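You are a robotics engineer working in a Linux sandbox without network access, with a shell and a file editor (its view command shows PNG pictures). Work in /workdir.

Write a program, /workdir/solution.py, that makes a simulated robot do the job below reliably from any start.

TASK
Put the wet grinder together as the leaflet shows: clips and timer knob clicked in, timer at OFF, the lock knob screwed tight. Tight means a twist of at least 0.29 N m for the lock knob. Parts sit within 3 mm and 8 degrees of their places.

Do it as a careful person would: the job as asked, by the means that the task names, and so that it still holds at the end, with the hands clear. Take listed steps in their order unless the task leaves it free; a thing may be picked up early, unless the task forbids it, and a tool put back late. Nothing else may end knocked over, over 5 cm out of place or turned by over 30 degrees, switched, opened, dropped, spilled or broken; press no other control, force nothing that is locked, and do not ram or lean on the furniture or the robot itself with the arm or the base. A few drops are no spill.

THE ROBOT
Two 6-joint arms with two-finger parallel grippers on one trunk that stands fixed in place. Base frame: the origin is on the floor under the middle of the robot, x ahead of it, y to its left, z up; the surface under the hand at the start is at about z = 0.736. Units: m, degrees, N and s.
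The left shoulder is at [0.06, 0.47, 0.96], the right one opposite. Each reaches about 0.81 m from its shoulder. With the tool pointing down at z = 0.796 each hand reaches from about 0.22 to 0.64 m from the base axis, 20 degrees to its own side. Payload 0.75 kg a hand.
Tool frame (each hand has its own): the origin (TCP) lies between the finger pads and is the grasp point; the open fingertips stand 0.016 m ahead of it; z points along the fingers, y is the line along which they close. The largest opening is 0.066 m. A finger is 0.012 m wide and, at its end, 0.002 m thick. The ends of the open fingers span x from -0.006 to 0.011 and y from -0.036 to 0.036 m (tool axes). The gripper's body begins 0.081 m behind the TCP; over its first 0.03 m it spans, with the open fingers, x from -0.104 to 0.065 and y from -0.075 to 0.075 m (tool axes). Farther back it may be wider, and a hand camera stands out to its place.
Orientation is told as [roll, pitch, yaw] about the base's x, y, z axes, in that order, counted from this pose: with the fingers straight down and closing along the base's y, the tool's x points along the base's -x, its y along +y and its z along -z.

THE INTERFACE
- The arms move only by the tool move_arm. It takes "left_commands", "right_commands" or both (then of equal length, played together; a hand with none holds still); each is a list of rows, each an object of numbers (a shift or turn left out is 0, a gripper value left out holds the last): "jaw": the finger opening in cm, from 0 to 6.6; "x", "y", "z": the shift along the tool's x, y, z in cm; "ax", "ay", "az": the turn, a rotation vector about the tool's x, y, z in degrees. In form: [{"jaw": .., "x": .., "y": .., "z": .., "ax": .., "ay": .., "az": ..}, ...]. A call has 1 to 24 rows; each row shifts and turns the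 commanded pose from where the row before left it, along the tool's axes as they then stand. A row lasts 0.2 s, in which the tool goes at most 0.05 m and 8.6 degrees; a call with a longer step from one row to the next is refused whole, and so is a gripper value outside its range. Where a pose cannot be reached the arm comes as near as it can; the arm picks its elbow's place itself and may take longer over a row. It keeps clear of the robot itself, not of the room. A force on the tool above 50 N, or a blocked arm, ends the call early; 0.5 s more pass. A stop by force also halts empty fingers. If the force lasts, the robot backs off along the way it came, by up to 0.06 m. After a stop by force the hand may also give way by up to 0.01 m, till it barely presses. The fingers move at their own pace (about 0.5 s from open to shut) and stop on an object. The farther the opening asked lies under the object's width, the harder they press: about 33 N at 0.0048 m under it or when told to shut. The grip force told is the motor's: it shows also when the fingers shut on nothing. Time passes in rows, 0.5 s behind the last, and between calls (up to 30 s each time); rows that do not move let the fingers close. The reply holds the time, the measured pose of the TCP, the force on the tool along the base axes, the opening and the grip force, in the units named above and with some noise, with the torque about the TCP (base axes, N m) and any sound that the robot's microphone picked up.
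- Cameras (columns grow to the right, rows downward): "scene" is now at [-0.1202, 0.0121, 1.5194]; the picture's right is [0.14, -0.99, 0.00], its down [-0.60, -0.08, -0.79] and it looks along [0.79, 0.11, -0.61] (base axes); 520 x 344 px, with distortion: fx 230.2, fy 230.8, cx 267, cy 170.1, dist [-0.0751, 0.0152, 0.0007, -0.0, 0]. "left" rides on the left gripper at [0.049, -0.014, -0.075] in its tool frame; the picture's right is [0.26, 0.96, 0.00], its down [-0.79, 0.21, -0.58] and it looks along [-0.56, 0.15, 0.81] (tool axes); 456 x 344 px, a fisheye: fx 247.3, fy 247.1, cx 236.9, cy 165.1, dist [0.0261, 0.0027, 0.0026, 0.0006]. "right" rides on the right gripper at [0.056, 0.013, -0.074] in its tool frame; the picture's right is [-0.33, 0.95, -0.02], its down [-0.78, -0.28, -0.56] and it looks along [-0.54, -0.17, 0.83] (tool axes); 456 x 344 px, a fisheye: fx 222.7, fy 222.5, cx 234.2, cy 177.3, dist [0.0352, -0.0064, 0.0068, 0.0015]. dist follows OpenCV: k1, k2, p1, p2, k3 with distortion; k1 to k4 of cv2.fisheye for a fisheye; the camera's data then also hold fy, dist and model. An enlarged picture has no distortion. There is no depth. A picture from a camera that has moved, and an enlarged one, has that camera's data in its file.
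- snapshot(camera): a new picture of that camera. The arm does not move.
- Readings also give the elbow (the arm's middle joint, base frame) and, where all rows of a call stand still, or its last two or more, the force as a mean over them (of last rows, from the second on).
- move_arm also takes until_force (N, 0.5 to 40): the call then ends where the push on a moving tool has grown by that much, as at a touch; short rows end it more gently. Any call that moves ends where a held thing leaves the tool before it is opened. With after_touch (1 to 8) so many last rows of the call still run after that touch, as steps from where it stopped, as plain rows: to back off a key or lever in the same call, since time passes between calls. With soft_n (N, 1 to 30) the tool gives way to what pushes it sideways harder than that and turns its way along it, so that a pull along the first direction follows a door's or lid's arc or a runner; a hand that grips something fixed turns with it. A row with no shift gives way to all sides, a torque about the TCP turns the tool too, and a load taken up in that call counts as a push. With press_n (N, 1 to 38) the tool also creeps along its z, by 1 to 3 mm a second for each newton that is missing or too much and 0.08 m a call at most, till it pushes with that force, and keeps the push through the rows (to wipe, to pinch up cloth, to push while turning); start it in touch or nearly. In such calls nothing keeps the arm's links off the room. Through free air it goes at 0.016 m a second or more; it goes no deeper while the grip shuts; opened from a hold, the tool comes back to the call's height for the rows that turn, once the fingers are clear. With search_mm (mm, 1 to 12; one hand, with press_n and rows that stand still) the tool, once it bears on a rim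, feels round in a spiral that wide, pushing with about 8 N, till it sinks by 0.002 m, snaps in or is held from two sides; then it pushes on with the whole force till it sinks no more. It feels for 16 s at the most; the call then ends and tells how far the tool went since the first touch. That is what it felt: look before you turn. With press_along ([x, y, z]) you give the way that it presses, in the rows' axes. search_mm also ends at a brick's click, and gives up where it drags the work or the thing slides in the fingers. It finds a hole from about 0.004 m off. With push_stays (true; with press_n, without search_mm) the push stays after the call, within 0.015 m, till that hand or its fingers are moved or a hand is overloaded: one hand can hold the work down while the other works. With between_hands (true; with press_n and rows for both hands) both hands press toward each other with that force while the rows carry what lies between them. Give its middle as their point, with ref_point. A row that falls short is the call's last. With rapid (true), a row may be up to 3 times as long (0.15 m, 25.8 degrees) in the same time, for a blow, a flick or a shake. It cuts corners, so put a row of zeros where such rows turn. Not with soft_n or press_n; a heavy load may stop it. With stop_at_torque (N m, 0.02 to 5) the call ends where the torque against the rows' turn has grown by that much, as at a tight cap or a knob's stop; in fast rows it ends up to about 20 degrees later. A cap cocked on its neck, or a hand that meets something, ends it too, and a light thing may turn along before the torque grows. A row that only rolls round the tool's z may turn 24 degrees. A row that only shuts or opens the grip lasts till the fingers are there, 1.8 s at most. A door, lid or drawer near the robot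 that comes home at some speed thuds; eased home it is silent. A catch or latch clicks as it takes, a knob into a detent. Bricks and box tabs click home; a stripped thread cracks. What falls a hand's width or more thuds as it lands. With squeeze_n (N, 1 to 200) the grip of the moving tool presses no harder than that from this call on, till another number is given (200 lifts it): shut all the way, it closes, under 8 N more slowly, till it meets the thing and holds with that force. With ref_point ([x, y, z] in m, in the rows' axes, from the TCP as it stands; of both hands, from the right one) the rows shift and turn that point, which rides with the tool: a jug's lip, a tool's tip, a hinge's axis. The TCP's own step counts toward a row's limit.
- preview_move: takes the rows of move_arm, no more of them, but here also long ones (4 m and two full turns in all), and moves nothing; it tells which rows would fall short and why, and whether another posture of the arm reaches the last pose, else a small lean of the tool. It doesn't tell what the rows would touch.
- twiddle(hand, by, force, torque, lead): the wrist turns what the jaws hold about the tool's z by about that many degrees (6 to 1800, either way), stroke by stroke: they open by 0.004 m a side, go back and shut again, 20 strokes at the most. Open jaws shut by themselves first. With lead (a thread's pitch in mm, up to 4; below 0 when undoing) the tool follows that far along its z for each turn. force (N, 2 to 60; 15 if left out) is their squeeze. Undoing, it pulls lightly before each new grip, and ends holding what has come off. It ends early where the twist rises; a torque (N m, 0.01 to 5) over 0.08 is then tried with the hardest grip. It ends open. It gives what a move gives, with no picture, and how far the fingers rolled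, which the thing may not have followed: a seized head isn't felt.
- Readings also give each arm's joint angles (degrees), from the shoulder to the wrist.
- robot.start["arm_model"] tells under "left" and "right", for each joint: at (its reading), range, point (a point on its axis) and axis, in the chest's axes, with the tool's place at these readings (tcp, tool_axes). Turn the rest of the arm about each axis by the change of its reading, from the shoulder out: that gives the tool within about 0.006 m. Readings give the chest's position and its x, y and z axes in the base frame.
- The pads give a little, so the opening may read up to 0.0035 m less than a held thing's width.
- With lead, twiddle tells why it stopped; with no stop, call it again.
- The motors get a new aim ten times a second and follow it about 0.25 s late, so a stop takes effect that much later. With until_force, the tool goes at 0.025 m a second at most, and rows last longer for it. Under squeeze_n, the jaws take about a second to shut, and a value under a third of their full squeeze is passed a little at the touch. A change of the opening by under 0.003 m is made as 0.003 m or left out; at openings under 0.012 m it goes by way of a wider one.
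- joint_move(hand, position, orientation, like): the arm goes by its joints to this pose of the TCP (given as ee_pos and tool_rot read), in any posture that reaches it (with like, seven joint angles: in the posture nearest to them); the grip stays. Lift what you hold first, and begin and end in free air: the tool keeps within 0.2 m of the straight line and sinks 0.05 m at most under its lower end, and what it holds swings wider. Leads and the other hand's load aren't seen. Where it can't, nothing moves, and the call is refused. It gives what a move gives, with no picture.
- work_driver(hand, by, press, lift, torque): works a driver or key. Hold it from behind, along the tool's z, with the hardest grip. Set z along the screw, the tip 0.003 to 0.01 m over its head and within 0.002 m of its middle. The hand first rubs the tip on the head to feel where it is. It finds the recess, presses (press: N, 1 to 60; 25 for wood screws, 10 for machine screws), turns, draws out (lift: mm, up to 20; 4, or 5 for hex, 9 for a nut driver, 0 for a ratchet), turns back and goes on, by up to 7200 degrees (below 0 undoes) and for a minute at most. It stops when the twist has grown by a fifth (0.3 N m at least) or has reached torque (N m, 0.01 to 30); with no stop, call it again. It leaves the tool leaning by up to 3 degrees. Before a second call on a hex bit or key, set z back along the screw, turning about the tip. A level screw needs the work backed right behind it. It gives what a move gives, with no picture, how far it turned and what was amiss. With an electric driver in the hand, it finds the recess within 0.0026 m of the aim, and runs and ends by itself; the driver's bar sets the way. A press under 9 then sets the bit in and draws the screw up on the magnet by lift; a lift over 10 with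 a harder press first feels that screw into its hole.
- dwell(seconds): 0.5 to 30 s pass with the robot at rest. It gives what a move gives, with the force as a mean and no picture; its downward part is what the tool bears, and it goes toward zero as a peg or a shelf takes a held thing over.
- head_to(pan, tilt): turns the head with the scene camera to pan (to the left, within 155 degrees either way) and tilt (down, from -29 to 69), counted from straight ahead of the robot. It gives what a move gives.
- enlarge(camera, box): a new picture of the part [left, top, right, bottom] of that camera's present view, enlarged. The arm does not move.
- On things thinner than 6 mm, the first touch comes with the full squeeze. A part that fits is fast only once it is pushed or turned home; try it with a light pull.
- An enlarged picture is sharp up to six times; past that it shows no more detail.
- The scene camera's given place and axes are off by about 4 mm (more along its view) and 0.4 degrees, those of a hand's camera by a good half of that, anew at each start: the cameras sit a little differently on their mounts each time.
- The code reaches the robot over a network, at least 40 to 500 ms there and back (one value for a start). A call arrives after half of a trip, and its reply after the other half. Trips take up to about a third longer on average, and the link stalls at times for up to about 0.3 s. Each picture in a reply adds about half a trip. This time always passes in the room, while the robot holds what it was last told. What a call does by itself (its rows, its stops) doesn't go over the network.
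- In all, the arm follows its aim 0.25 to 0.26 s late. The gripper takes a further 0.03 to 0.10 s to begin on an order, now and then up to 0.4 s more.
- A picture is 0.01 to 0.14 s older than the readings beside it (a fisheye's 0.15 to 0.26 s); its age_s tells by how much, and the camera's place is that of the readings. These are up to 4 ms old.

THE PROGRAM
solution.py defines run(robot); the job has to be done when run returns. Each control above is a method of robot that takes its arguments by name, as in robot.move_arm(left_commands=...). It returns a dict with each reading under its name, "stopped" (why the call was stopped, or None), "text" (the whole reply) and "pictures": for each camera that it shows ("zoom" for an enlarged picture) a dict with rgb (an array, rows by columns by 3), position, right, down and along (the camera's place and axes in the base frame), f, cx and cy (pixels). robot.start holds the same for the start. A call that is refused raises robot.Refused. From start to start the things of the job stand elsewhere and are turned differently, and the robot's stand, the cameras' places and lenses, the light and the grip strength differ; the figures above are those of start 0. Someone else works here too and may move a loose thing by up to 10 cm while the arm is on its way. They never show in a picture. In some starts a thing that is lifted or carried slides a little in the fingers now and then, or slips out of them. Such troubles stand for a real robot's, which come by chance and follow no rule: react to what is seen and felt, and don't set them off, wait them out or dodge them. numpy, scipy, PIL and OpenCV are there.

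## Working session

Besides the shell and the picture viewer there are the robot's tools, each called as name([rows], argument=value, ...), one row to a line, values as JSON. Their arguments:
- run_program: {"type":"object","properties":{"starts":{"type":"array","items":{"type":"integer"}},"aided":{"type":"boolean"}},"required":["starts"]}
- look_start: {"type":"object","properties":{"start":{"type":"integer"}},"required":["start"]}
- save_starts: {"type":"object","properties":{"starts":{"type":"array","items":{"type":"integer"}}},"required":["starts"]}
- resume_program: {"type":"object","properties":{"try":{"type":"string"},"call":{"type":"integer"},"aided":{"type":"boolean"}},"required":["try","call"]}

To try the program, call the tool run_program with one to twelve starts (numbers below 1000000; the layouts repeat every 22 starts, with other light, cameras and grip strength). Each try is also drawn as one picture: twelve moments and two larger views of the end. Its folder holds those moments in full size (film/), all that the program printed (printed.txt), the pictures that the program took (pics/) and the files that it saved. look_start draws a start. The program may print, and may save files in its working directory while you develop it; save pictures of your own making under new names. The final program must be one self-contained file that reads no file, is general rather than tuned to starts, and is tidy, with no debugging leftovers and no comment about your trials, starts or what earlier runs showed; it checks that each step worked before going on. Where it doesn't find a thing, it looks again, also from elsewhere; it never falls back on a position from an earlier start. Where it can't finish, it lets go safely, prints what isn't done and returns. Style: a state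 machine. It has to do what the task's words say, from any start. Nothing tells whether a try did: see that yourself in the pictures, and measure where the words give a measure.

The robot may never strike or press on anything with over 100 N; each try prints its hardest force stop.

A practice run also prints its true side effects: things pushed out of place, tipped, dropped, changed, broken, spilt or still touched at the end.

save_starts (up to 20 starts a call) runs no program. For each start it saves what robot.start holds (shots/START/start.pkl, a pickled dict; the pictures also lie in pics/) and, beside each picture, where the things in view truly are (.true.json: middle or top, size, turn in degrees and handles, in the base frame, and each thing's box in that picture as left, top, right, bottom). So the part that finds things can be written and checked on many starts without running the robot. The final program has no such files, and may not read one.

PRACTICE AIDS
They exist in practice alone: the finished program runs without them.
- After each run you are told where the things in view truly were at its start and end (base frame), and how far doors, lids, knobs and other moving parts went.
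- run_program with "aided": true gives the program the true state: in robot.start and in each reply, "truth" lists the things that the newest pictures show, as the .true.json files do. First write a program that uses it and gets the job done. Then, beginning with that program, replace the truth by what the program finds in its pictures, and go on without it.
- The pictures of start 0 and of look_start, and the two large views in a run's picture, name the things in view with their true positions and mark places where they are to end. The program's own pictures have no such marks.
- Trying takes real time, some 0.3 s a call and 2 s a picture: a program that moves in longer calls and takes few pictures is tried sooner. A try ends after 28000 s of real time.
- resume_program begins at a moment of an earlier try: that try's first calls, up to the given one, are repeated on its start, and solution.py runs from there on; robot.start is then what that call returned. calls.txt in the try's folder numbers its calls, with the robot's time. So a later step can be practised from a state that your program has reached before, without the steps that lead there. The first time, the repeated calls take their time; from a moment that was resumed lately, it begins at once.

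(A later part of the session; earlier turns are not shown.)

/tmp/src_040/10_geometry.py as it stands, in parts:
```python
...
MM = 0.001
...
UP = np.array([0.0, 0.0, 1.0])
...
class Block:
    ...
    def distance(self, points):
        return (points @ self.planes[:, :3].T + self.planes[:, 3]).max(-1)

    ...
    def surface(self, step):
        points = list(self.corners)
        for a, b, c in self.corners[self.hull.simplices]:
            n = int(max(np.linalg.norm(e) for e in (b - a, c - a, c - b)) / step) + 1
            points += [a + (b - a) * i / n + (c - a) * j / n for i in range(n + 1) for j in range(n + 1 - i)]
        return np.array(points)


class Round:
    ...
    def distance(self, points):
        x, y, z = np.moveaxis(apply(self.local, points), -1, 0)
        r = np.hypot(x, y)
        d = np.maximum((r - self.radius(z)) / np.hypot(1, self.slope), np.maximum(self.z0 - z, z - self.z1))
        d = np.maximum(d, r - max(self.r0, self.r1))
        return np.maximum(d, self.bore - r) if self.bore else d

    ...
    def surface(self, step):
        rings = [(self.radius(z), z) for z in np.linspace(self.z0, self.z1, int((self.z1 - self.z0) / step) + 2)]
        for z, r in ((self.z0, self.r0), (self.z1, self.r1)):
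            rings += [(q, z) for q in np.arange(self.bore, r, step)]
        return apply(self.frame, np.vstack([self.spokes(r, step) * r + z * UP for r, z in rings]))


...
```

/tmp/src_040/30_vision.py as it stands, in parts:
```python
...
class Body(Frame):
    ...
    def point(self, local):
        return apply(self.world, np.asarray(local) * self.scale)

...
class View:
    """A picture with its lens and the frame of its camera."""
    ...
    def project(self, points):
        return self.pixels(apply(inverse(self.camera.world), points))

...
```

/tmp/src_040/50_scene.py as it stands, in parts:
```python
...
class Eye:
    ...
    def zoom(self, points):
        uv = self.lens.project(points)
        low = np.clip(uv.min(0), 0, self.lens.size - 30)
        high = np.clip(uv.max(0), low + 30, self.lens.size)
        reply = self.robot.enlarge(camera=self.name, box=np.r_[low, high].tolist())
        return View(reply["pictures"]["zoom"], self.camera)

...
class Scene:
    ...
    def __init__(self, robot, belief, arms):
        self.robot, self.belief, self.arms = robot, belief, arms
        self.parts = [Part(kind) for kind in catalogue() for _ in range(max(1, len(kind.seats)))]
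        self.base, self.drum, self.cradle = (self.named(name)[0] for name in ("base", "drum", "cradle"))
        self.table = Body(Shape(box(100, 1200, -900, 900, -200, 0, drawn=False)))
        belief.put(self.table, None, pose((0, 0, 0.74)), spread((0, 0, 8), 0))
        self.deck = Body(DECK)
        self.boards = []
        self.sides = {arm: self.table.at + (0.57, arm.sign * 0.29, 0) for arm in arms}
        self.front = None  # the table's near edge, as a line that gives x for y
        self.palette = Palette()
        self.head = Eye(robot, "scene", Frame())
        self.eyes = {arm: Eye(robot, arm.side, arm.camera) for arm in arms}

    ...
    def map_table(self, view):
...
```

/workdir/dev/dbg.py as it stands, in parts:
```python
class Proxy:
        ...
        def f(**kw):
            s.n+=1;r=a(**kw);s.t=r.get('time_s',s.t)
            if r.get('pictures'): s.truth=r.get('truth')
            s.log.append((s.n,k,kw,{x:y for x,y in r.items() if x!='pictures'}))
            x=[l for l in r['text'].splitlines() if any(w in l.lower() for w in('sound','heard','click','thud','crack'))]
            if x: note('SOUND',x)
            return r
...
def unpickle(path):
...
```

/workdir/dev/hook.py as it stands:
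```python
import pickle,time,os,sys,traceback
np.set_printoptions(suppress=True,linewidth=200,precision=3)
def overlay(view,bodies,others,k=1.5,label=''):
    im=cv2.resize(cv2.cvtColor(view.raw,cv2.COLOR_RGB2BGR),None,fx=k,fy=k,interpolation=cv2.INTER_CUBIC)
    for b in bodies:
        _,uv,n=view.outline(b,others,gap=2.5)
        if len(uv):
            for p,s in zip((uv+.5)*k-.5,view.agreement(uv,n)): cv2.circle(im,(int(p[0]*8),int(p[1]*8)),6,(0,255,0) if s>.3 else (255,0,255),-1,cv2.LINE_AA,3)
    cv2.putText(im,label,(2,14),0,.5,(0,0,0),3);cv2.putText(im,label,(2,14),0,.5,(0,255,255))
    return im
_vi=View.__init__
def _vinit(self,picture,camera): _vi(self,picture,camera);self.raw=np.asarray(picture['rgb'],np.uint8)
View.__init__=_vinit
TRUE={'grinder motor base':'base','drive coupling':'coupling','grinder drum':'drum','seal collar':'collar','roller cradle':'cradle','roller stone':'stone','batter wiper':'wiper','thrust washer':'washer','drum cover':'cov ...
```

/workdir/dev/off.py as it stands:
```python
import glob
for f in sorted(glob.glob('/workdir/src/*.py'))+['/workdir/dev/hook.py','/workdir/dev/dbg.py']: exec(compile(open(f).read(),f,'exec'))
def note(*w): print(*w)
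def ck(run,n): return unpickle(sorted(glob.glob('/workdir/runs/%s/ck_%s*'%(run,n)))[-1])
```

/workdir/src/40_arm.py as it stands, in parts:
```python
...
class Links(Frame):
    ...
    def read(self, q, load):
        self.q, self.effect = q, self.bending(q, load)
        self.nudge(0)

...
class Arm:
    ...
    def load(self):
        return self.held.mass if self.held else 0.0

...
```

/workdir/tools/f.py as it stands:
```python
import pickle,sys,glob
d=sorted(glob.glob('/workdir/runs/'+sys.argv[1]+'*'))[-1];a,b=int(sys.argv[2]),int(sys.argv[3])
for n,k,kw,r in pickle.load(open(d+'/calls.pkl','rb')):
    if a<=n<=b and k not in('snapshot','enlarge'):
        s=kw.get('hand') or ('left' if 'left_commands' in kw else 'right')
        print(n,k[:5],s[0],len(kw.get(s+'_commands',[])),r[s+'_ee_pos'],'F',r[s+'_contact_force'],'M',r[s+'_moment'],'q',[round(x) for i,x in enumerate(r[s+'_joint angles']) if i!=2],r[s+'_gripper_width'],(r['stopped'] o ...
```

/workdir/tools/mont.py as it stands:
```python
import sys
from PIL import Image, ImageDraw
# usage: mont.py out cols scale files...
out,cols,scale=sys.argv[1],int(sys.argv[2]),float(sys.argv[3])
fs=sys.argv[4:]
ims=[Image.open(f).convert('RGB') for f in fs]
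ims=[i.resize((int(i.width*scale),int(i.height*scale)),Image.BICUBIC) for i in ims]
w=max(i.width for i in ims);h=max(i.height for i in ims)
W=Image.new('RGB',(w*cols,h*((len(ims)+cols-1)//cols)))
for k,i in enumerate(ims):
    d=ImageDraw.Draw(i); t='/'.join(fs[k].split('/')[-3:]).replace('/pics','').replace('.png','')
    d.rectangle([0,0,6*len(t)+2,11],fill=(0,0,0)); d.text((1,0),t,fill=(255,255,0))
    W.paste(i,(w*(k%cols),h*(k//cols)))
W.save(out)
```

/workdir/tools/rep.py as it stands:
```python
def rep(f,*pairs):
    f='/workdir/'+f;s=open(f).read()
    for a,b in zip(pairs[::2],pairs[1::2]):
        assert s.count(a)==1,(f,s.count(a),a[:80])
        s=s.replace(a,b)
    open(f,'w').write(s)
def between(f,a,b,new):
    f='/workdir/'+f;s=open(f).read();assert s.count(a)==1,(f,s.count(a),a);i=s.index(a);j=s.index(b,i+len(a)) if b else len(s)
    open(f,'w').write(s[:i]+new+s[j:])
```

```bash
cd /workdir && cat tools/l.sh; grep -n "" runs/040_start2/log.txt | awk -F: '$1>18' | cut -d: -f2- | cut -c1-190 | head -90
```

```text
# compact log of a run (default: newest)
for d in $(ls -d /workdir/runs/${1:-$(ls /workdir/runs | tail -1 | cut -c1-3)}*); do echo "## $(basename $d)"; grep -v "${2:-==\|look\|align\|width\|press\|at grip\|mass}" $d/log.txt | cut -c1-${3:-130}; done
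42 75s force [20.6, -14.9, -9.3]
44 76s   look 4 base:0.82/532 crad:-0.26/12  base[-2.5, -4.1, 1.0]
44 76s pulled left [-0.05, -0.01, 0.0] [-0.05, -0.009, 0.0] 13.2
47 80s   look 10 base:0.78/610 coll:0.38/14 crad:0.30/231 clip:0.28/16 time:0.26/29  base[-4.1, -0.7, 0.9]
47 80s == pull_base coupling cpu 21
47 80s == choose coupling cpu 22
47 80s plan coupling right 1.4 35.1 False 0.0
47 80s == pick coupling cpu 22
51 91s   look 4 base:0.75/172 coup:0.91/182  base[-4.1, -1.1, 0.2] coup[-2.3, -3.1, -1.5]
53 94s at grip [-0.51, 0.402, 0.303]
54 96s width 47.9 49.7
55 98s == carry coupling cpu 23
56 99s TROUBLE the right arm was stopped: stopped in row 1 (right hand): the held thing left the tool; the commanded pose is now the measured one
56 99s == recover coupling cpu 23
56 99s TROUBLE the coupling has slipped out of the fingers
56 99s == recover coupling cpu 23
61 107s   look 1 base:0.87/254  base[-4.0, -1.1, 0.2]
61 107s   look 1 base:0.87/254  base[-4.0, -1.1, 0.2]
61 107s   look 1 base:0.87/254  base[-4.0, -1.1, 0.2]
61 107s == choose coupling cpu 24
61 107s == find coupling cpu 24
62 107s   look 1 base:0.88/254  base[-4.0, -1.1, 0.3]
62 107s   look 1 base:0.88/254  base[-4.0, -1.1, 0.3]
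62 107s   look 1 base:0.88/254  base[-4.0, -1.1, 0.3]
65 107s == choose coupling cpu 25
65 107s plan coupling right 2.5 35.2 False 0.0
65 107s == pick coupling cpu 26
67 115s   look 10 base:0.78/8 coup:0.43/181 crad:0.40/287  base[-3.2, -0.6, 1.1] coup[-0.1, -2.5, 1.5]
69 119s at grip [-0.5, 1.2, 0.2]
70 120s width 46.8 49.7
71 122s == carry coupling cpu 27
72 125s == align coupling cpu 27
73 125s   look 6 base:0.93/216 coup:0.79/170 crad:0.62/192 ston:0.32/75  base[-2.1, -1.4, 1.2] coup[-1.9, -1.3, 1.4]
73 125s align [4.7, 4.3, 2.3, -11.0, 16.1, 0.0] [0.1, 0.0, -0.3, -0.3, -19.9, 0.1]
75 128s   look 6 base:0.81/226 coup:0.86/169 crad:0.64/353  base[-2.2, -1.7, 1.5] coup[-0.5, -1.3, 0.9]
75 128s align [-0.2, 0.2, -0.8, -0.9, 1.0, -0.0] [-0.1, -0.0, 0.3, -0.3, -21.3, 0.1]
78 132s == insert coupling cpu 28
79 134s insert 103.7 [0.1, -1.0, 100.8] [20.8, 27.8, 4.8]
80 137s insert 0.0 [4.7, 5.4, 31.1] [-0.8, 1.4, 28.0]
81 142s TROUBLE the coupling does not go into its place
81 142s == recover coupling cpu 28
82 142s   look 1 base:0.90/225  base[-4.2, -2.2, 1.5]
82 142s   look 1 base:0.90/225  base[-3.8, -1.9, 1.5]
82 142s   look 1 base:0.90/225  base[-3.8, -1.9, 1.5]
82 142s == carry coupling cpu 28
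82 142s TROUBLE the coupling cannot be set down as it lies in the hand
82 142s == recover coupling cpu 28
83 142s   look 1 base:0.91/225  base[-3.8, -1.8, 1.6]
83 142s   look 1 base:0.91/225  base[-3.8, -1.8, 1.6]
83 142s   look 1 base:0.91/225  base[-3.8, -1.8, 1.6]
83 142s == put_back coupling cpu 29
89 153s   look 10 base:0.82/20 coup:0.75/186 crad:0.38/256 ston:0.37/89  base[-4.3, -1.8, 1.8] coup[-3.0, -2.9, 1.1]
89 153s == choose coupling cpu 30
89 153s == find coupling cpu 30
92 158s   look 1 base:0.86/254  base[-2.7, -0.8, 1.9]
92 158s   look 1 base:0.86/254  base[-2.5, -0.7, 1.9]
92 158s   look 1 base:0.86/254  base[-2.5, -0.7, 1.9]
95 158s == choose coupling cpu 31
95 158s plan coupling right 1.6 34.9 False 0.0
95 158s == pick coupling cpu 32
97 166s   look 4 base:0.73/158 coup:0.40/183  base[-2.7, -0.7, 1.6] coup[2.0, -6.2, -3.2]
100 170s at grip [2.8, -0.5, 2.2]
101 172s width 0.0 49.6
101 172s TROUBLE the fingers did not get hold of the coupling
101 172s == recover coupling cpu 32
105 178s   look 1 base:0.87/254  base[-2.4, -0.7, 1.7]
105 178s   look 1 base:0.87/254  base[-2.3, -0.7, 1.7]
105 178s   look 1 base:0.87/254  base[-2.3, -0.7, 1.7]
105 178s == choose coupling cpu 33
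105 178s == finish coupling cpu 33
```

```bash
cd /workdir && ls runs/040_start2/pics | tail -22 | tr '\n' ' '; cd runs/040_start2; python ../../tools/mont.py /tmp/m.jpg 3 0.8 v051.jpg v067.jpg v073.jpg v075.jpg v089.jpg v097.jpg; cd ../..; python tools/f.py 040_start2 76 81
```

```text
091_right.json 091_right.png 093_right.json 093_right.png 102_zoom.json 102_zoom.png 103_zoom.json 103_zoom.png 110_right.json 110_right.png 114_zoom.json 114_zoom.png 115_zoom.json 115_zoom.png 116_zoom.json 116_zoom.png 117_zoom.json 117_zoom.png 120_right.json 120_right.png 129_zoom.json 129_zoom.png 76 move_ r 2 [0.4237, -0.0032, 0.9806] F [-19.7, -23.9, -8.8] M [0.16, -0.17, -0.04] q [52, 45, 36, 0, 87, 18] 0.0468 
77 move_ r 2 [0.425, -0.0049, 0.9784] F [16.2, 20.6, 2.8] M [0.0, 0.15, -0.03] q [52, 45, 36, -1, 87, 18] 0.0468 
78 move_ r 2 [0.4248, -0.0047, 0.9784] F [-4.0, -5.3, -3.7] M [-0.26, 0.22, 0.03] q [52, 45, 36, -1, 87, 18] 0.0468 
79 move_ r 8 [0.4248, -0.0045, 0.943] F [20.8, 27.8, 4.8] M [-0.27, 0.19, 0.0] q [52, 44, 46, 0, 79, 19] 0.0468 
80 move_ r 13 [0.4299, 0.001, 0.8731] F [-0.8, 1.4, 28.0] M [-0.4, -0.25, -0.05] q [52, 45, 57, -1, 63, 20] 0.0468 
81 move_ r 20 [0.4246, -0.0036, 0.9794] F [-19.2, -25.3, -8.5] M [0.2, -0.24, -0.02] q [52, 45, 37, 0, 86, 18] 0.0468 
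```

View /tmp/m.jpg

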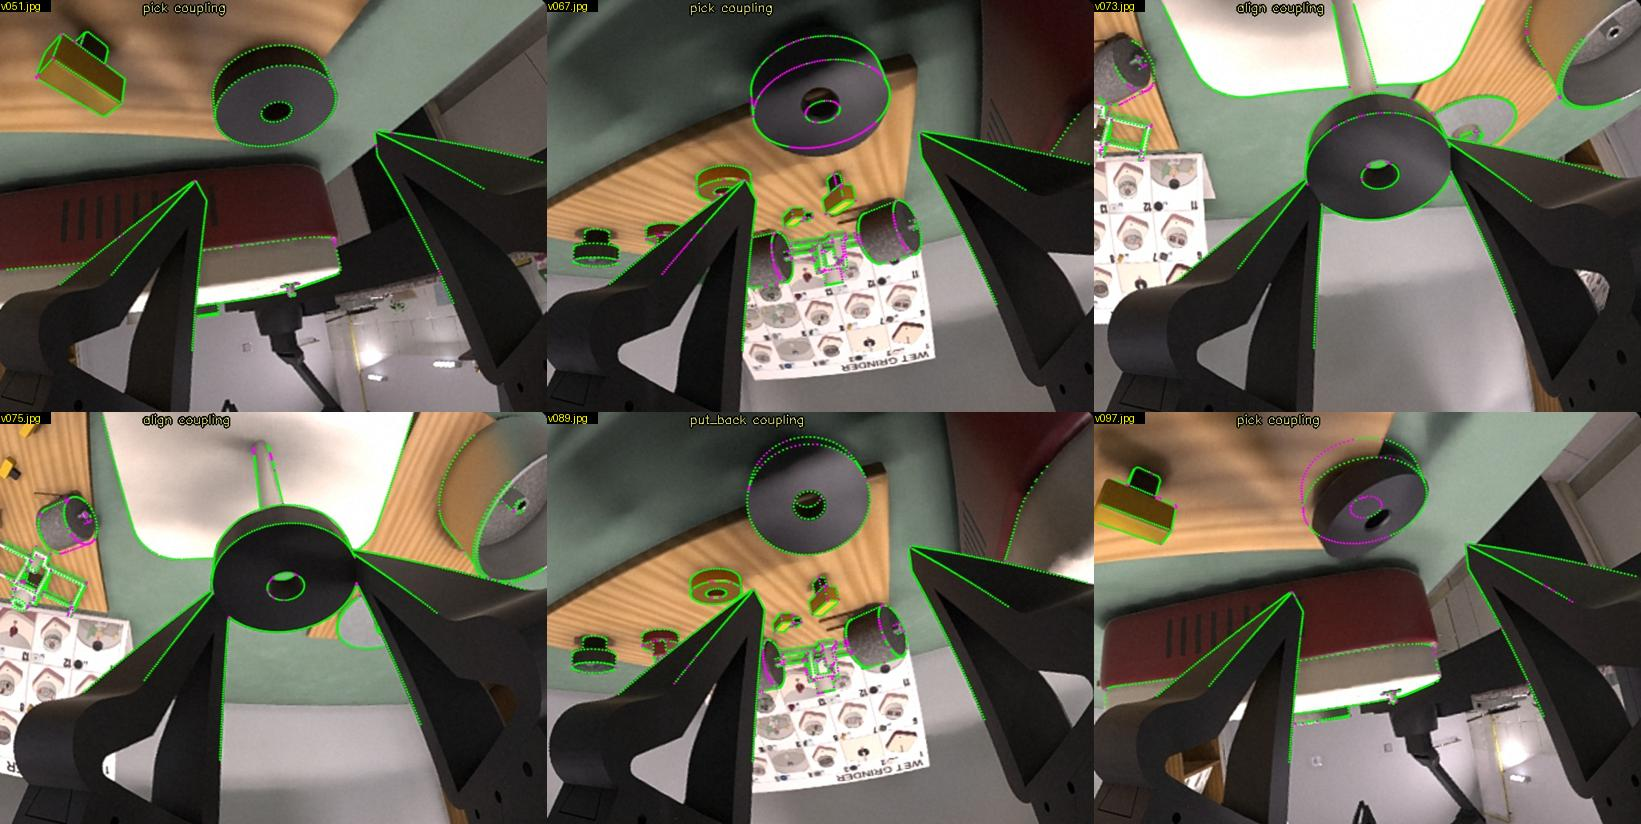

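```bash
cd /workdir && grep -v "look\|== rec" runs/040_start3/log.txt | awk '/choose collar/{f=1} f' | cut -c1-150 | grep -v "^[0-9]* [0-9]*s ==" | head -120
```

```text
333 528s plan collar right 2.6 34.7 False 0.0
340 548s at grip [-0.15, 0.482, 0.231]
341 549s width 20.7 22.5
345 561s align [0.2, 2.1, -3.0, 0.8, -0.2, 0.5] [0.162, 0.048, -0.881, -0.117, -0.586, -0.105]
348 567s insert 47.1 [0.3, 0.5, 56.4] [13.8, 14.9, 7.2]
349 570s the right arm was stopped: stopped in row 8 (right hand): the force on the tool 
349 570s insert 0.0 [2.4, 3.0, 51.3] [-9.1, -11.2, -1.7]
351 573s TROUBLE the collar does not go into its place
353 576s TROUBLE the right arm was stopped: stopped in row 5 (right hand): the force on the tool passed its limit at 50 N (the readings are from after
357 581s align [4.1, 4.2, 0.4, -3.0, 2.0, 0.8] [-1.0, -0.2, -0.8, -0.2, 3.0, -0.0]
357 581s TROUBLE the right arm does not reach that far
358 581s TROUBLE the collar cannot be set down as it lies in the hand
371 609s plan collar right 2.3 35.0 False 0.0
375 621s at grip [0.1, 0.68, -0.12]
376 622s width 21.1 22.5
379 628s align [0.4, 1.3, -19.9, 0.2, 1.0, -0.3] [0.3, -0.005, -0.536, -0.084, -0.784, -0.058]
381 630s align [0.3, 1.5, 1.5, -0.2, 0.0, -0.0] [0.338, 0.003, -0.598, -0.088, -0.719, -0.073]
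385 637s insert 47.2 [1.0, -0.7, 50.8] [14.5, 16.9, 3.8]
386 639s insert 0.0 [0.738, -0.181, -0.347] [9.4, 9.2, 11.7]
390 644s seated collar True [-0.055, -0.24, 0.279, -0.241, -0.208, -0.311]
390 644s plan cradle right 2.1 39.9 False 0.0
396 660s at grip [-1.0, -0.3, -1.3]
397 661s width 23.8 24.7
400 667s align [0.1, 0.8, -5.9, 0.2, -0.5, 0.4] [-0.04, 0.068, -0.693, 0.034, 0.205, 0.389]
402 672s insert 37.9 [-0.6, -0.8, 31.6] [5.9, 5.5, 5.5]
403 674s insert 0.0 [-0.457, -0.821, -0.059] [4.1, 4.8, 8.3]
407 678s seated cradle True [-0.5, -1.0, -0.4, -0.1, 0.1, -0.5]
407 678s TROUBLE no hold brings the stone to its place
411 689s TROUBLE no hold brings the stone to its place
412 689s TROUBLE no hold brings the stone to its place
413 689s TROUBLE no hold brings the stone to its place
414 689s TROUBLE no hold brings the stone to its place
415 689s SKIP stone
415 689s TROUBLE no hold brings the stone to its place
416 689s TROUBLE no hold brings the stone to its place
417 689s TROUBLE no hold brings the stone to its place
418 689s TROUBLE no hold brings the stone to its place
419 689s TROUBLE no hold brings the stone to its place
420 689s SKIP stone
420 689s plan clip right 8.7 0.126 True 0.0
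425 748s at grip [-0.2, -0.5, -1.3]
426 750s width 23.5 24.4
436 766s TROUBLE no hold brings the clip to its place
441 778s TROUBLE no hold brings the clip to its place
442 778s TROUBLE no hold brings the clip to its place
443 778s TROUBLE no hold brings the clip to its place
444 778s TROUBLE no hold brings the clip to its place
445 778s SKIP clip
445 778s plan clip right 8.6 31.4 True 0.0
447 797s TROUBLE the clip is not where it was
454 804s plan clip right 8.7 31.8 True 0.0
456 815s TROUBLE the clip is not where it was
463 822s plan clip right 8.7 31.8 True 0.0
465 832s TROUBLE the clip is not where it was
472 839s plan clip right 8.7 31.8 True 0.0
474 850s TROUBLE the clip is not where it was
481 857s plan clip right 8.7 31.8 True 0.0
483 868s TROUBLE the clip is not where it was
487 875s SKIP clip
487 875s plan wiper right 5.4 44.8 False 60.0
487 875s stroke left 60.0 60.0 24.8
493 888s at grip [1.1, 0.8, 3.6]
494 890s width 23.1 24.7
498 896s turned 60.6
498 896s plan wiper right 4.0 44.8 False 0.0
504 910s at grip [-1.1, 0.6, -0.6]
505 911s width 18.7 19.6
508 918s align [-2.0, -0.7, -37.3, 0.2, 0.7, 0.3] [-0.594, 0.031, -0.74, 0.038, -0.025, -0.165]
510 921s align [0.098, -0.106, 0.443, 0.176, -0.192, -0.479] [-0.544, 0.116, -0.838, 0.066, -0.072, -0.502]
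511 924s insert 0.0 [0.5, 0.3, 8.1] [8.8, 9.8, 12.3]
512 926s TROUBLE the wiper does not go into its place
515 930s align [-0.4, 0.4, -38.1, -0.2, 0.1, -0.3] [-0.5, 0.1, -1.0, 0.0, -0.3, -0.3]
517 932s align [1.5, -1.5, -3.6, 0.1, -0.4, -0.1] [-0.504, 0.125, -0.856, -0.039, 0.018, -0.399]
519 937s insert 0.0 [0.2, 0.4, 5.9] [2.3, 3.3, 9.8]
520 939s TROUBLE the wiper does not go into its place
523 943s align [1.1, -0.3, -36.8, -0.2, 0.2, -0.1] [-0.5, 0.0, -0.9, -0.1, -0.2, -0.2]
525 945s align [-0.7, 0.1, -3.5, -0.2, -0.1, -0.3] [-0.4, 0.1, -0.9, -0.1, 0.0, -0.2]
529 952s insert 0.0 [0.6, -0.7, 4.6] [4.1, 4.1, 8.1]
530 955s TROUBLE the wiper does not go into its place
533 958s align [1.2, -1.0, -33.7, 0.2, -0.1, 0.2] [-0.5, 0.0, -0.9, -0.1, -0.1, -0.1]
535 961s align [0.2, 0.1, -3.4, 0.2, 0.0, -0.1] [-0.4, 0.1, -1.0, -0.1, -0.1, -0.3]
539 968s insert 0.0 [0.4, 0.4, 7.4] [2.2, 3.0, 9.3]
540 970s TROUBLE the wiper does not go into its place
553 990s plan wiper right 4.0 45.0 False 0.0
557 1003s at grip [0.9, 0.2, 1.8]
558 1004s width 18.7 19.6
561 1011s align [-1.3, -0.1, -38.0, 1.3, -1.0, 0.4] [0.8, 0.0, 0.3, -0.1, 2.2, 0.1]
563 1014s align [-0.3, -1.6, -2.1, 0.3, -0.8, -0.2] [1.0, 0.1, 0.3, -0.1, 2.7, 0.0]
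565 1018s insert 0.0 [0.9, 0.1, 4.8] [-0.5, -1.0, 8.0]
566 1020s TROUBLE the wiper does not go into its place
573 1034s SKIP wiper
573 1034s plan wiper right 0.9 19.4 False 0.0
578 1043s at grip [-1.6, -0.7, -1.6]
579 1044s width 18.7 19.6
582 1050s align [0.3, 1.2, -38.6, 0.3, 0.0, -0.0] [0.4, -0.2, -1.0, -0.1, 0.7, -0.5]
584 1053s align [0.4, -0.1, -2.3, -0.3, 0.3, 0.7] [0.6, -0.2, -1.4, 0.1, 0.5, -0.2]
587 1059s insert 0.0 [0.281, 0.015, -0.689] [4.2, 4.4, 7.3]
591 1064s seated wiper True [-0.2, -0.8, -0.5, -0.7, 0.9, 0.7]
591 1064s stroke left -59.1 -59.1 25.1
597 1078s at grip [1.1, -0.1, -0.7]
598 1080s width 23.1 24.7
602 1086s turned -1.1
602 1086s plan sleeve left 5.9 26.7 False 0.0
604 1093s TROUBLE the sleeve is not where it was
613 1101s plan sleeve left 0.279 20.0 False 0.0
618 1118s at grip [0.499, 0.67, 0.652]
619 1119s width 19.7 20.6
622 1126s align [-1.2, -0.7, 1.6, -0.8, -0.5, 0.2] [-1.1, 0.2, 1.0, -0.1, 0.9, 0.2]
626 1134s insert 0.0 [2.0, 0.2, -1.0] [11.6, -9.4, 9.6]
630 1138s seated sleeve True [2.8, -0.7, -1.7, -1.0, 0.6, -0.0]
630 1138s plan washer right 1.8 39.9 False 0.0
637 1153s at grip [0.4, 1.3, -0.2]
638 1155s width 29.6 31.7
642 1164s align [-1.1, -2.4, -4.0, 0.9, -0.9, 0.1] [-1.5, -0.2, 1.4, -0.1, 0.7, 0.0]
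646 1171s insert 0.0 [1.8, 0.9, -0.2] [12.2, 13.8, 12.3]
650 1175s seated washer True [1.6, 1.2, -1.4, 0.7, -0.6, -0.1]
650 1175s plan lock knob right 1.9 39.5 False 0.0
654 1185s at grip [0.338, -0.431, -0.028]
655 1186s width 38.1 38.4
658 1193s align [0.5, 0.7, -2.3, -1.6, 1.0, -4.6] [0.1, -0.0, -0.7, 0.4, -1.9, -0.4]
```

```bash
cd /workdir && grep -v "== rec" runs/040_start11/log.txt | awk '/choose timer/{f=1} f' | cut -c1-170 | head -32; grep -v "== rec" runs/040_start8/log.txt | awk '/pull_base/{f=1} /choose coupling/{f=0} f' | cut -c1-170 | head -50
```

```text
406 743s == choose timer knob cpu 127
406 743s plan timer knob right 0.477 15.5 False 0.0
406 743s == pick timer knob cpu 128
410 752s   look 2 time:0.75/182  time[0.9, 0.2, 0.1]
412 754s at grip [-0.586, -0.46, -0.523]
413 756s width 10.4 10.5
414 757s == carry timer knob cpu 128
416 765s == align timer knob cpu 128
417 765s   look 5 base:0.93/144 time:0.54/161  base[0.3, -0.7, -0.2] time[1.5, 0.3, 0.9]
417 765s align [-1.2, 2.3, -5.0, 0.3, -2.7, 0.1] [0.4, 0.1, -0.6, 0.2, -2.7, -0.1]
420 769s == insert timer knob cpu 128
421 770s insert 0.0 [1.7, 2.2, 7.8] [-0.1, 4.6, 16.8]
422 772s TROUBLE the timer knob does not go into its place
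423 772s   look 4 base:0.62/130  base[-0.2, 0.0, -0.0]
423 772s   look 4 base:0.62/130  base[-0.3, 0.0, -0.0]
423 772s   look 4 base:0.62/130  base[-0.3, 0.1, -0.0]
423 772s == carry timer knob cpu 130
424 775s == align timer knob cpu 130
425 775s   look 5 base:0.94/153 time:0.62/161  base[0.1, -0.4, -0.1] time[1.3, 0.0, 1.6]
425 775s align [0.8, -1.1, -5.2, -0.2, 0.4, 0.2] [0.7, 0.1, -0.8, 0.2, -2.1, -0.2]
426 776s == insert timer knob cpu 130
427 778s insert 0.0 [1.1, 1.9, 7.9] [-0.9, 4.5, 20.3]
428 779s TROUBLE the timer knob does not go into its place
429 779s   look 4 base:0.59/132  base[-0.1, -0.0, -0.0]
429 779s   look 4 base:0.59/132  base[-0.1, -0.0, -0.0]
429 779s   look 4 base:0.59/132  base[-0.1, -0.0, -0.0]
429 779s == carry timer knob cpu 131
430 782s == align timer knob cpu 131
431 782s   look 5 base:0.93/151 time:0.62/161  base[0.1, -0.3, -0.1] time[1.4, 0.1, 1.2]
431 782s align [0.6, -0.3, -2.8, -0.1, -0.2, 0.1] [0.8, 0.1, -1.0, 0.3, -2.2, -0.0]
432 784s == insert timer knob cpu 132
433 786s insert 0.0 [0.9, 1.0, 8.0] [-1.9, 0.8, 19.1]
27 43s == pull_base coupling cpu 18
31 54s   look 10 base:0.83/246 crad:0.51/409  base[-1.9, -1.2, -2.9]
33 56s   look 10 base:0.78/417 crad:0.42/212 clip:0.39/26  base[-1.9, -0.7, -3.7]
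35 60s at grip [0.361, -0.101, 0.051]
36 61s width 11.5 11.3
37 64s force [28.8, -6.1, -9.2]
39 65s   look 8 base:0.82/342 crad:0.23/16 lock:0.35/15  base[-0.6, -0.8, -3.4]
39 65s pulled left [-0.026, -0.019, 0.0] [-0.018, -0.01, 0.0] 20.4
40 70s force [20.6, -0.4, -12.5]
42 72s   look 6 base:0.83/339 ston:0.24/36 wipe:0.33/44 wash:0.32/20 time:0.37/48  base[-1.9, 3.1, -3.1]
42 72s pulled left [-0.048, -0.037, 0.0] [-0.048, -0.036, -0.0] 20.7
43 75s force [-3.3, 27.1, -5.4]
45 76s   look 5 base:0.81/352 ston:0.09/40 wipe:0.14/51 lock:0.09/63 time:-0.19/37  base[-0.2, 1.1, -3.1]
45 76s pulled left [-0.015, -0.02, 0.0] [-0.013, -0.023, 0.0] 20.1
48 80s   look 9 base:0.77/483 coll:0.04/35 crad:0.07/189 ston:0.23/56 ston:0.19/8 wipe:-0.05/56 wash:-0.05/38 lock:0.22/59 time:-0.01/57  base[-1.6, 0.7, -3.1]
48 80s == pull_base coupling cpu 23
```

```bash
cd /workdir && grep -v "== rec" runs/040_start11/log.txt | awk '/choose timer/{f=1} f' | grep "insert \|press\|seated\|plan\|SOUND" | grep -v == | cut -c1-170 | head -32; for s in 3 4; do echo $s;  grep -v "== rec" runs/040_start$s/log.txt | awk '/choose timer/{f=1} f' | grep "insert \|press\|seated\|plan\|SOUND\|time:" | grep -v == | cut -c1-170 | head -32; done; cd runs/040_start11;  python ../../tools/mont.py /tmp/m.jpg 2 1.1 v410.jpg v417.jpg v425.jpg v431.jpg
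```

```text
406 743s plan timer knob right 0.477 15.5 False 0.0
421 770s insert 0.0 [1.7, 2.2, 7.8] [-0.1, 4.6, 16.8]
427 778s insert 0.0 [1.1, 1.9, 7.9] [-0.9, 4.5, 20.3]
433 786s insert 0.0 [0.9, 1.0, 8.0] [-1.9, 0.8, 19.1]
440 794s insert 0.0 [1.1, 1.8, 8.1] [0.3, 6.6, 22.6]
454 816s plan timer knob right 0.476 15.1 False 0.0
466 840s insert 0.0 [3.4, 2.8, 9.9] [0.1, 1.0, 20.0]
3
730 1328s plan timer knob right 0.296 15.8 False 0.0
734 1338s   look 4 time:0.70/193  time[3.7, 1.2, -0.2]
740 1349s   look 8 base:0.91/96 time:0.65/173  base[1.8, 1.1, 0.9] time[2.3, 1.0, 0.4]
742 1353s insert 0.0 [-1.5, 1.6, 5.9] [1.2, 9.5, 17.1]
746 1358s   look 8 base:0.90/99 time:0.65/173  base[1.6, 1.1, 1.1] time[2.6, 0.8, 0.5]
750 1365s insert 0.0 [-2.0, -1.6, 6.0] [-2.2, 1.6, 16.6]
754 1370s   look 8 base:0.92/96 time:0.65/173  base[1.5, 1.3, 1.3] time[2.7, 0.8, 0.1]
758 1377s insert 0.0 [-2.4, -0.5, 5.8] [-0.3, 6.6, 19.9]
762 1382s   look 8 base:0.91/96 time:0.65/173  base[1.5, 1.2, 1.4] time[2.9, 1.0, 0.4]
765 1387s insert 0.0 [0.118, 0.854, -0.55] [3.6, 8.3, 12.3]
766 1388s press 14 [-0.338, 0.205, -0.817] [10.2, 19.8, 5.3]
767 1390s press 21 [-0.24, 0.3, -0.801] [-6.3, -13.0, 20.2]
768 1391s SOUND ['heard: snap']
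768 1391s press 27 [-0.3, 0.4, -1.5] [-2.9, -5.5, 25.8]
773 1397s   look 8 base:0.91/79 cove:0.31/121 time:0.77/187  base[1.8, 1.4, 1.4] time[3.5, 1.3, -0.5]
773 1397s seated timer knob True [0.3, 0.1, -2.5, 0.5, 1.1, 0.3]
4
460 832s plan timer knob right 0.433 15.0 False 0.0
464 842s   look 1 time:0.66/179  time[-0.7, -2.4, -0.4]
471 853s   look 5 base:0.96/139 time:0.56/160  base[-0.3, -2.2, 0.4] time[0.0, -2.0, 0.7]
473 857s insert 0.0 [0.615, -0.373, 0.836] [0.0, 1.6, 13.3]
474 858s press 14 [0.613, -0.26, 0.483] [-4.5, -13.0, 13.9]
475 859s press 21 [0.879, -0.175, 0.174] [0.4, 5.0, 19.0]
476 860s press 27 [0.1, -1.1, 0.8] [10.6, 21.4, 12.1]
477 861s SOUND ['heard: snap']
477 861s press 32 [0.829, -0.725, -0.634] [-6.6, -14.5, 28.6]
482 866s   look 5 base:0.95/101 time:0.69/161  base[-0.3, -2.2, 0.4] time[0.6, -1.9, 1.3]
482 866s seated timer knob True [0.0, -0.3, -0.3, 1.9, 0.9, -0.2]
```

View /tmp/m.jpg

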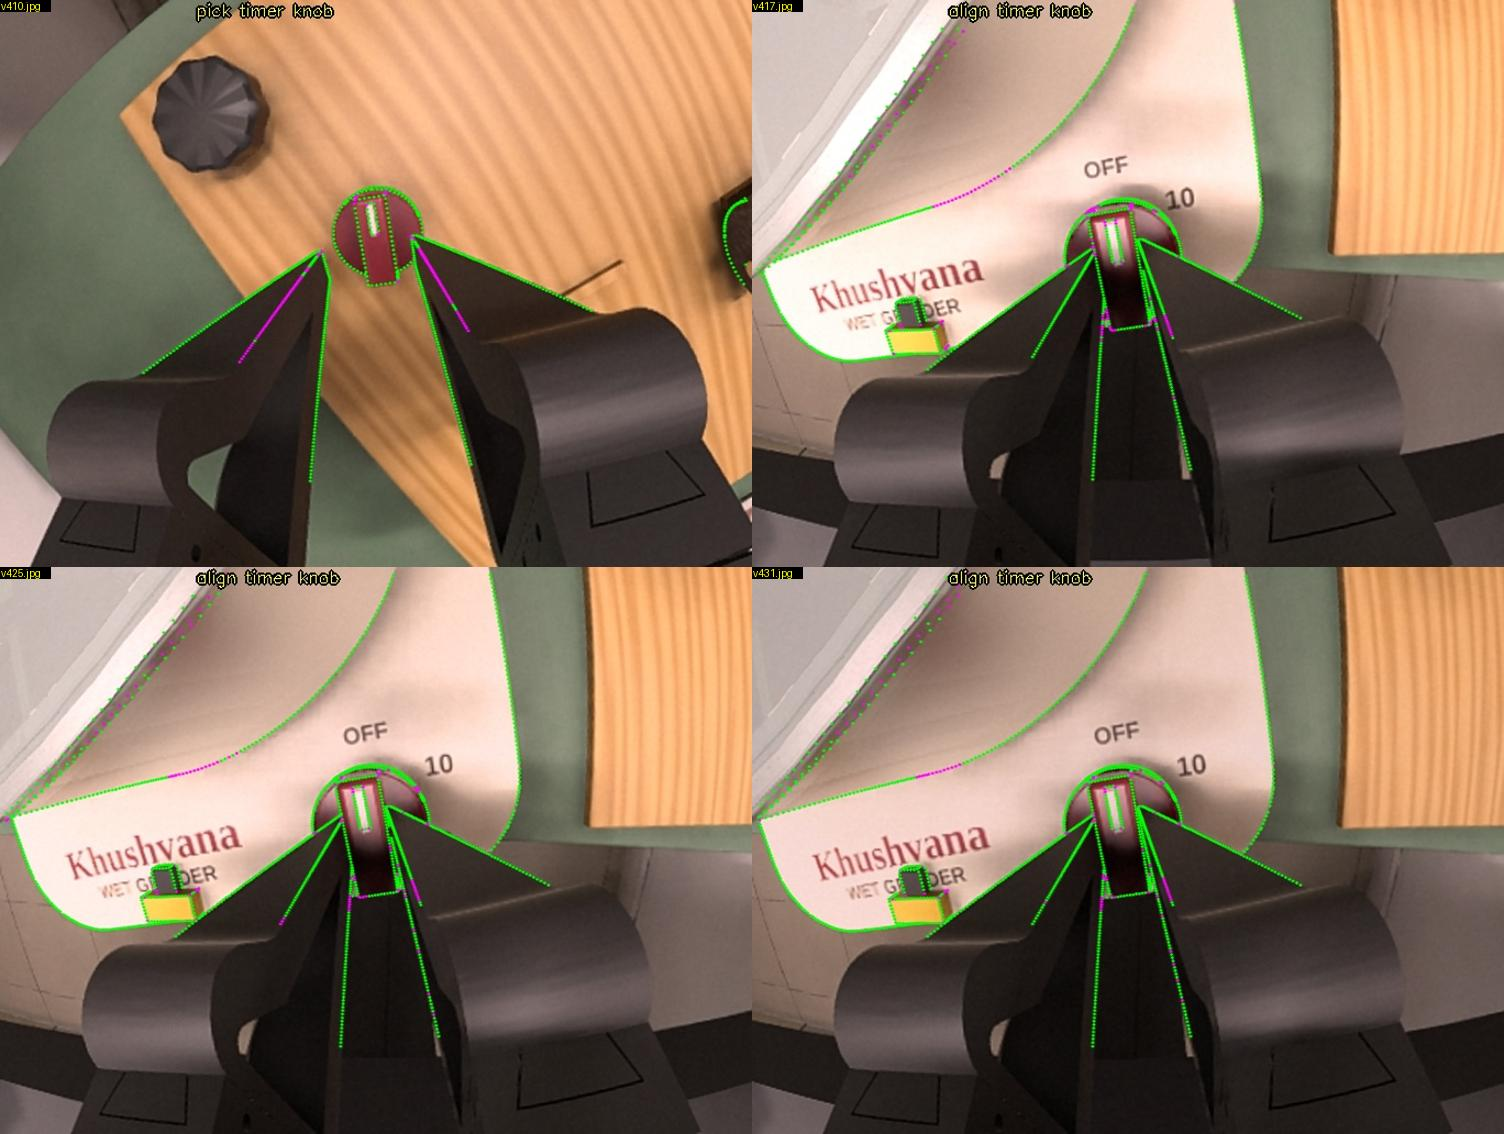

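```bash
cd /workdir && cat > /tmp/t.py <<'EOF'
exec(open('/workdir/dev/off.py').read())
import json
J=ck('040_start8','027');S=J.scene
fs=sorted(glob.glob('runs/040_start8/pics/*zoom.png'))
from PIL import Image
def view(f):
    d=json.load(open(f[:-3]+'json'));d['rgb']=np.array(Image.open(f).convert('RGB'));return View(d,S.head.camera)
v=view(fs[0]);k=2.4
im=cv2.resize(cv2.cvtColor(v.raw,cv2.COLOR_RGB2BGR),None,fx=k,fy=k)
for b in S.boards:
    c=b.point(b.shape.solids[0].corners);uv=(v.project(c[c[:,2]>c[:,2].mean()])+.5)*k
    cv2.polylines(im,[cv2.convexHull(np.int32(uv))],True,(0,0,255),1)
foot=S.base.shape.solids[1];o=foot.surface(.02);o=o[(o[:,2]<.002)&(foot.distance(o+.02*UP)>-MM)]
for n,col in(('027',(255,0,0)),('048',(0,255,255))):
    B=ck('040_start8',n).scene.base
    for p in (v.project(B.point(o))+.5)*k: cv2.circle(im,tuple(np.int32(p)),2,col,-1)
cv2.imwrite('/tmp/m.jpg',im)
EOF
python /tmp/t.py
```

```text
(no output)
```

View /tmp/m.jpg

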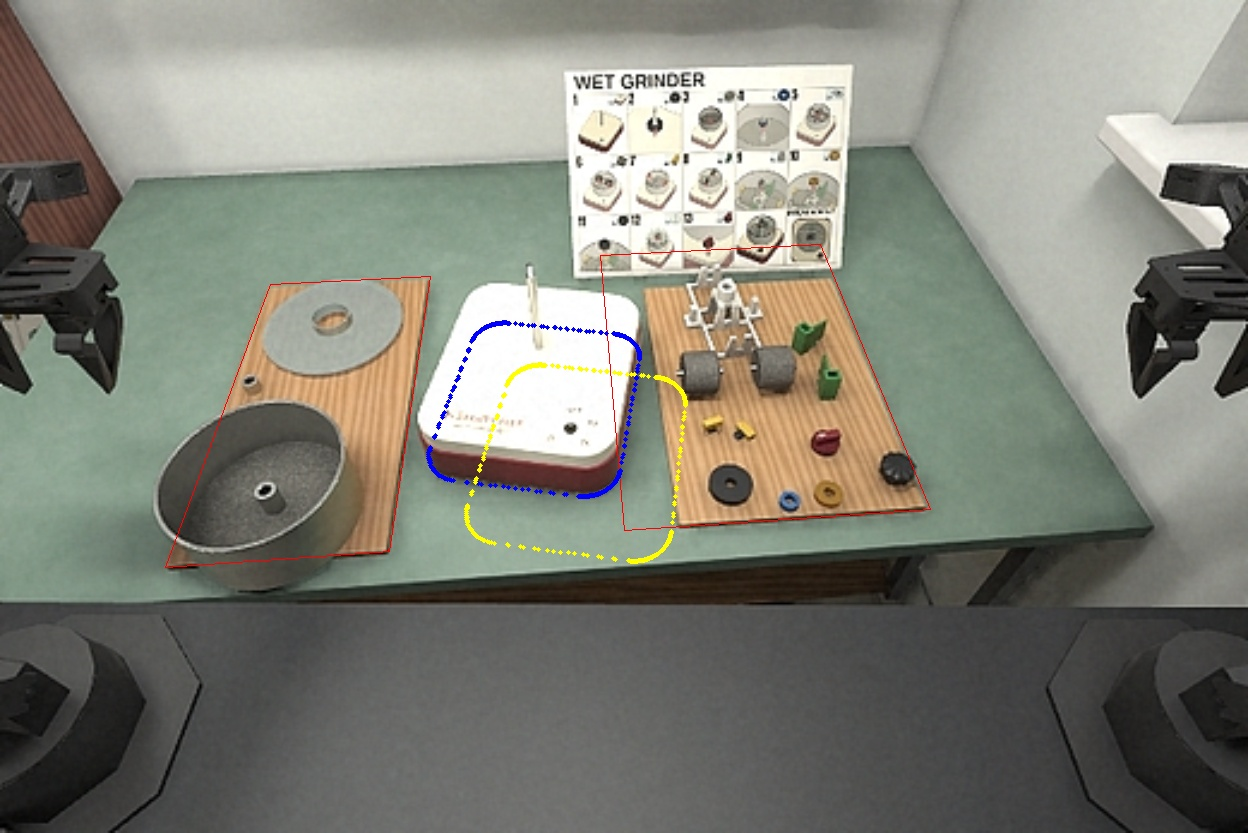

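```bash
cd /workdir && cat > /tmp/e2.py <<'EOF'
from rep import rep,between
f='src/50_scene.py'
rep(f,'''        self.boards = []
        for side in (-1, 1):''','''        _, patches = cv2.connectedComponents(wood)
        wood &= np.bincount(patches.ravel())[patches] > 150
        self.boards = []
        for side in (-1, 1):''')
EOF
PYTHONPATH=tools python /tmp/e2.py; cat >> dev/off.py <<'EOF'
import json
from PIL import Image
def fview(f,camera):
    d=json.load(open(f[:-3]+'json'));d['rgb']=np.array(Image.open(f).convert('RGB'));return View(d,camera)
EOF
cat > /tmp/t.py <<'EOF'
exec(open('/workdir/dev/off.py').read())
ims=[]
for s in range(12):
    J=unpickle(sorted(glob.glob('runs/040_start%d/ck_*calibrate*'%s))[0]);S=J.scene
    v=fview(sorted(glob.glob('runs/040_start%d/pics/*zoom.png'%s))[0],S.head.camera);k=1.3
    S.map_table(v)
    im=cv2.resize(cv2.cvtColor(v.raw,cv2.COLOR_RGB2BGR),None,fx=k,fy=k)
    for b in S.boards:
        c=b.point(b.shape.solids[0].corners);c=c[c[:,2]>c[:,2].mean()];uv=(v.project(c)+.5)*k
        cv2.polylines(im,[cv2.convexHull(np.int32(uv))],True,(0,0,255),1);print(s,np.round(sorted(cv2.minAreaRect(np.float32(c[:,:2]*1000))[1])),end=' ')
    print('drum r %.3f'%np.linalg.norm((S.drum.at-J.arms[0].root[:3,3])[:2]))
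    ims.append(im[90:340,60:620])
cv2.imwrite('/tmp/m.jpg',np.vstack([np.hstack(ims[i:i+3]) for i in range(0,12,3)]))
EOF
python /tmp/t.py
```

```text
0 [286. 366.] 0 [248. 446.] drum r 0.453
1 [302. 399.] 1 [244. 459.] drum r 0.373
2 [296. 380.] 2 [263. 419.] drum r 0.351
3 [306. 369.] 3 [245. 430.] drum r 0.374
4 [318. 399.] 4 [233. 464.] drum r 0.367
5 [320. 391.] 5 [232. 476.] drum r 0.364
6 [310. 382.] 6 [232. 412.] drum r 0.336
7 [291. 352.] 7 [246. 428.] drum r 0.390
8 [295. 412.] 8 [241. 464.] drum r 0.272
9 [287. 401.] 9 [244. 452.] drum r 0.352
10 [321. 378.] 10 [224. 431.] drum r 0.468
11 [280. 388.] 11 [113. 446.] drum r 0.450
```

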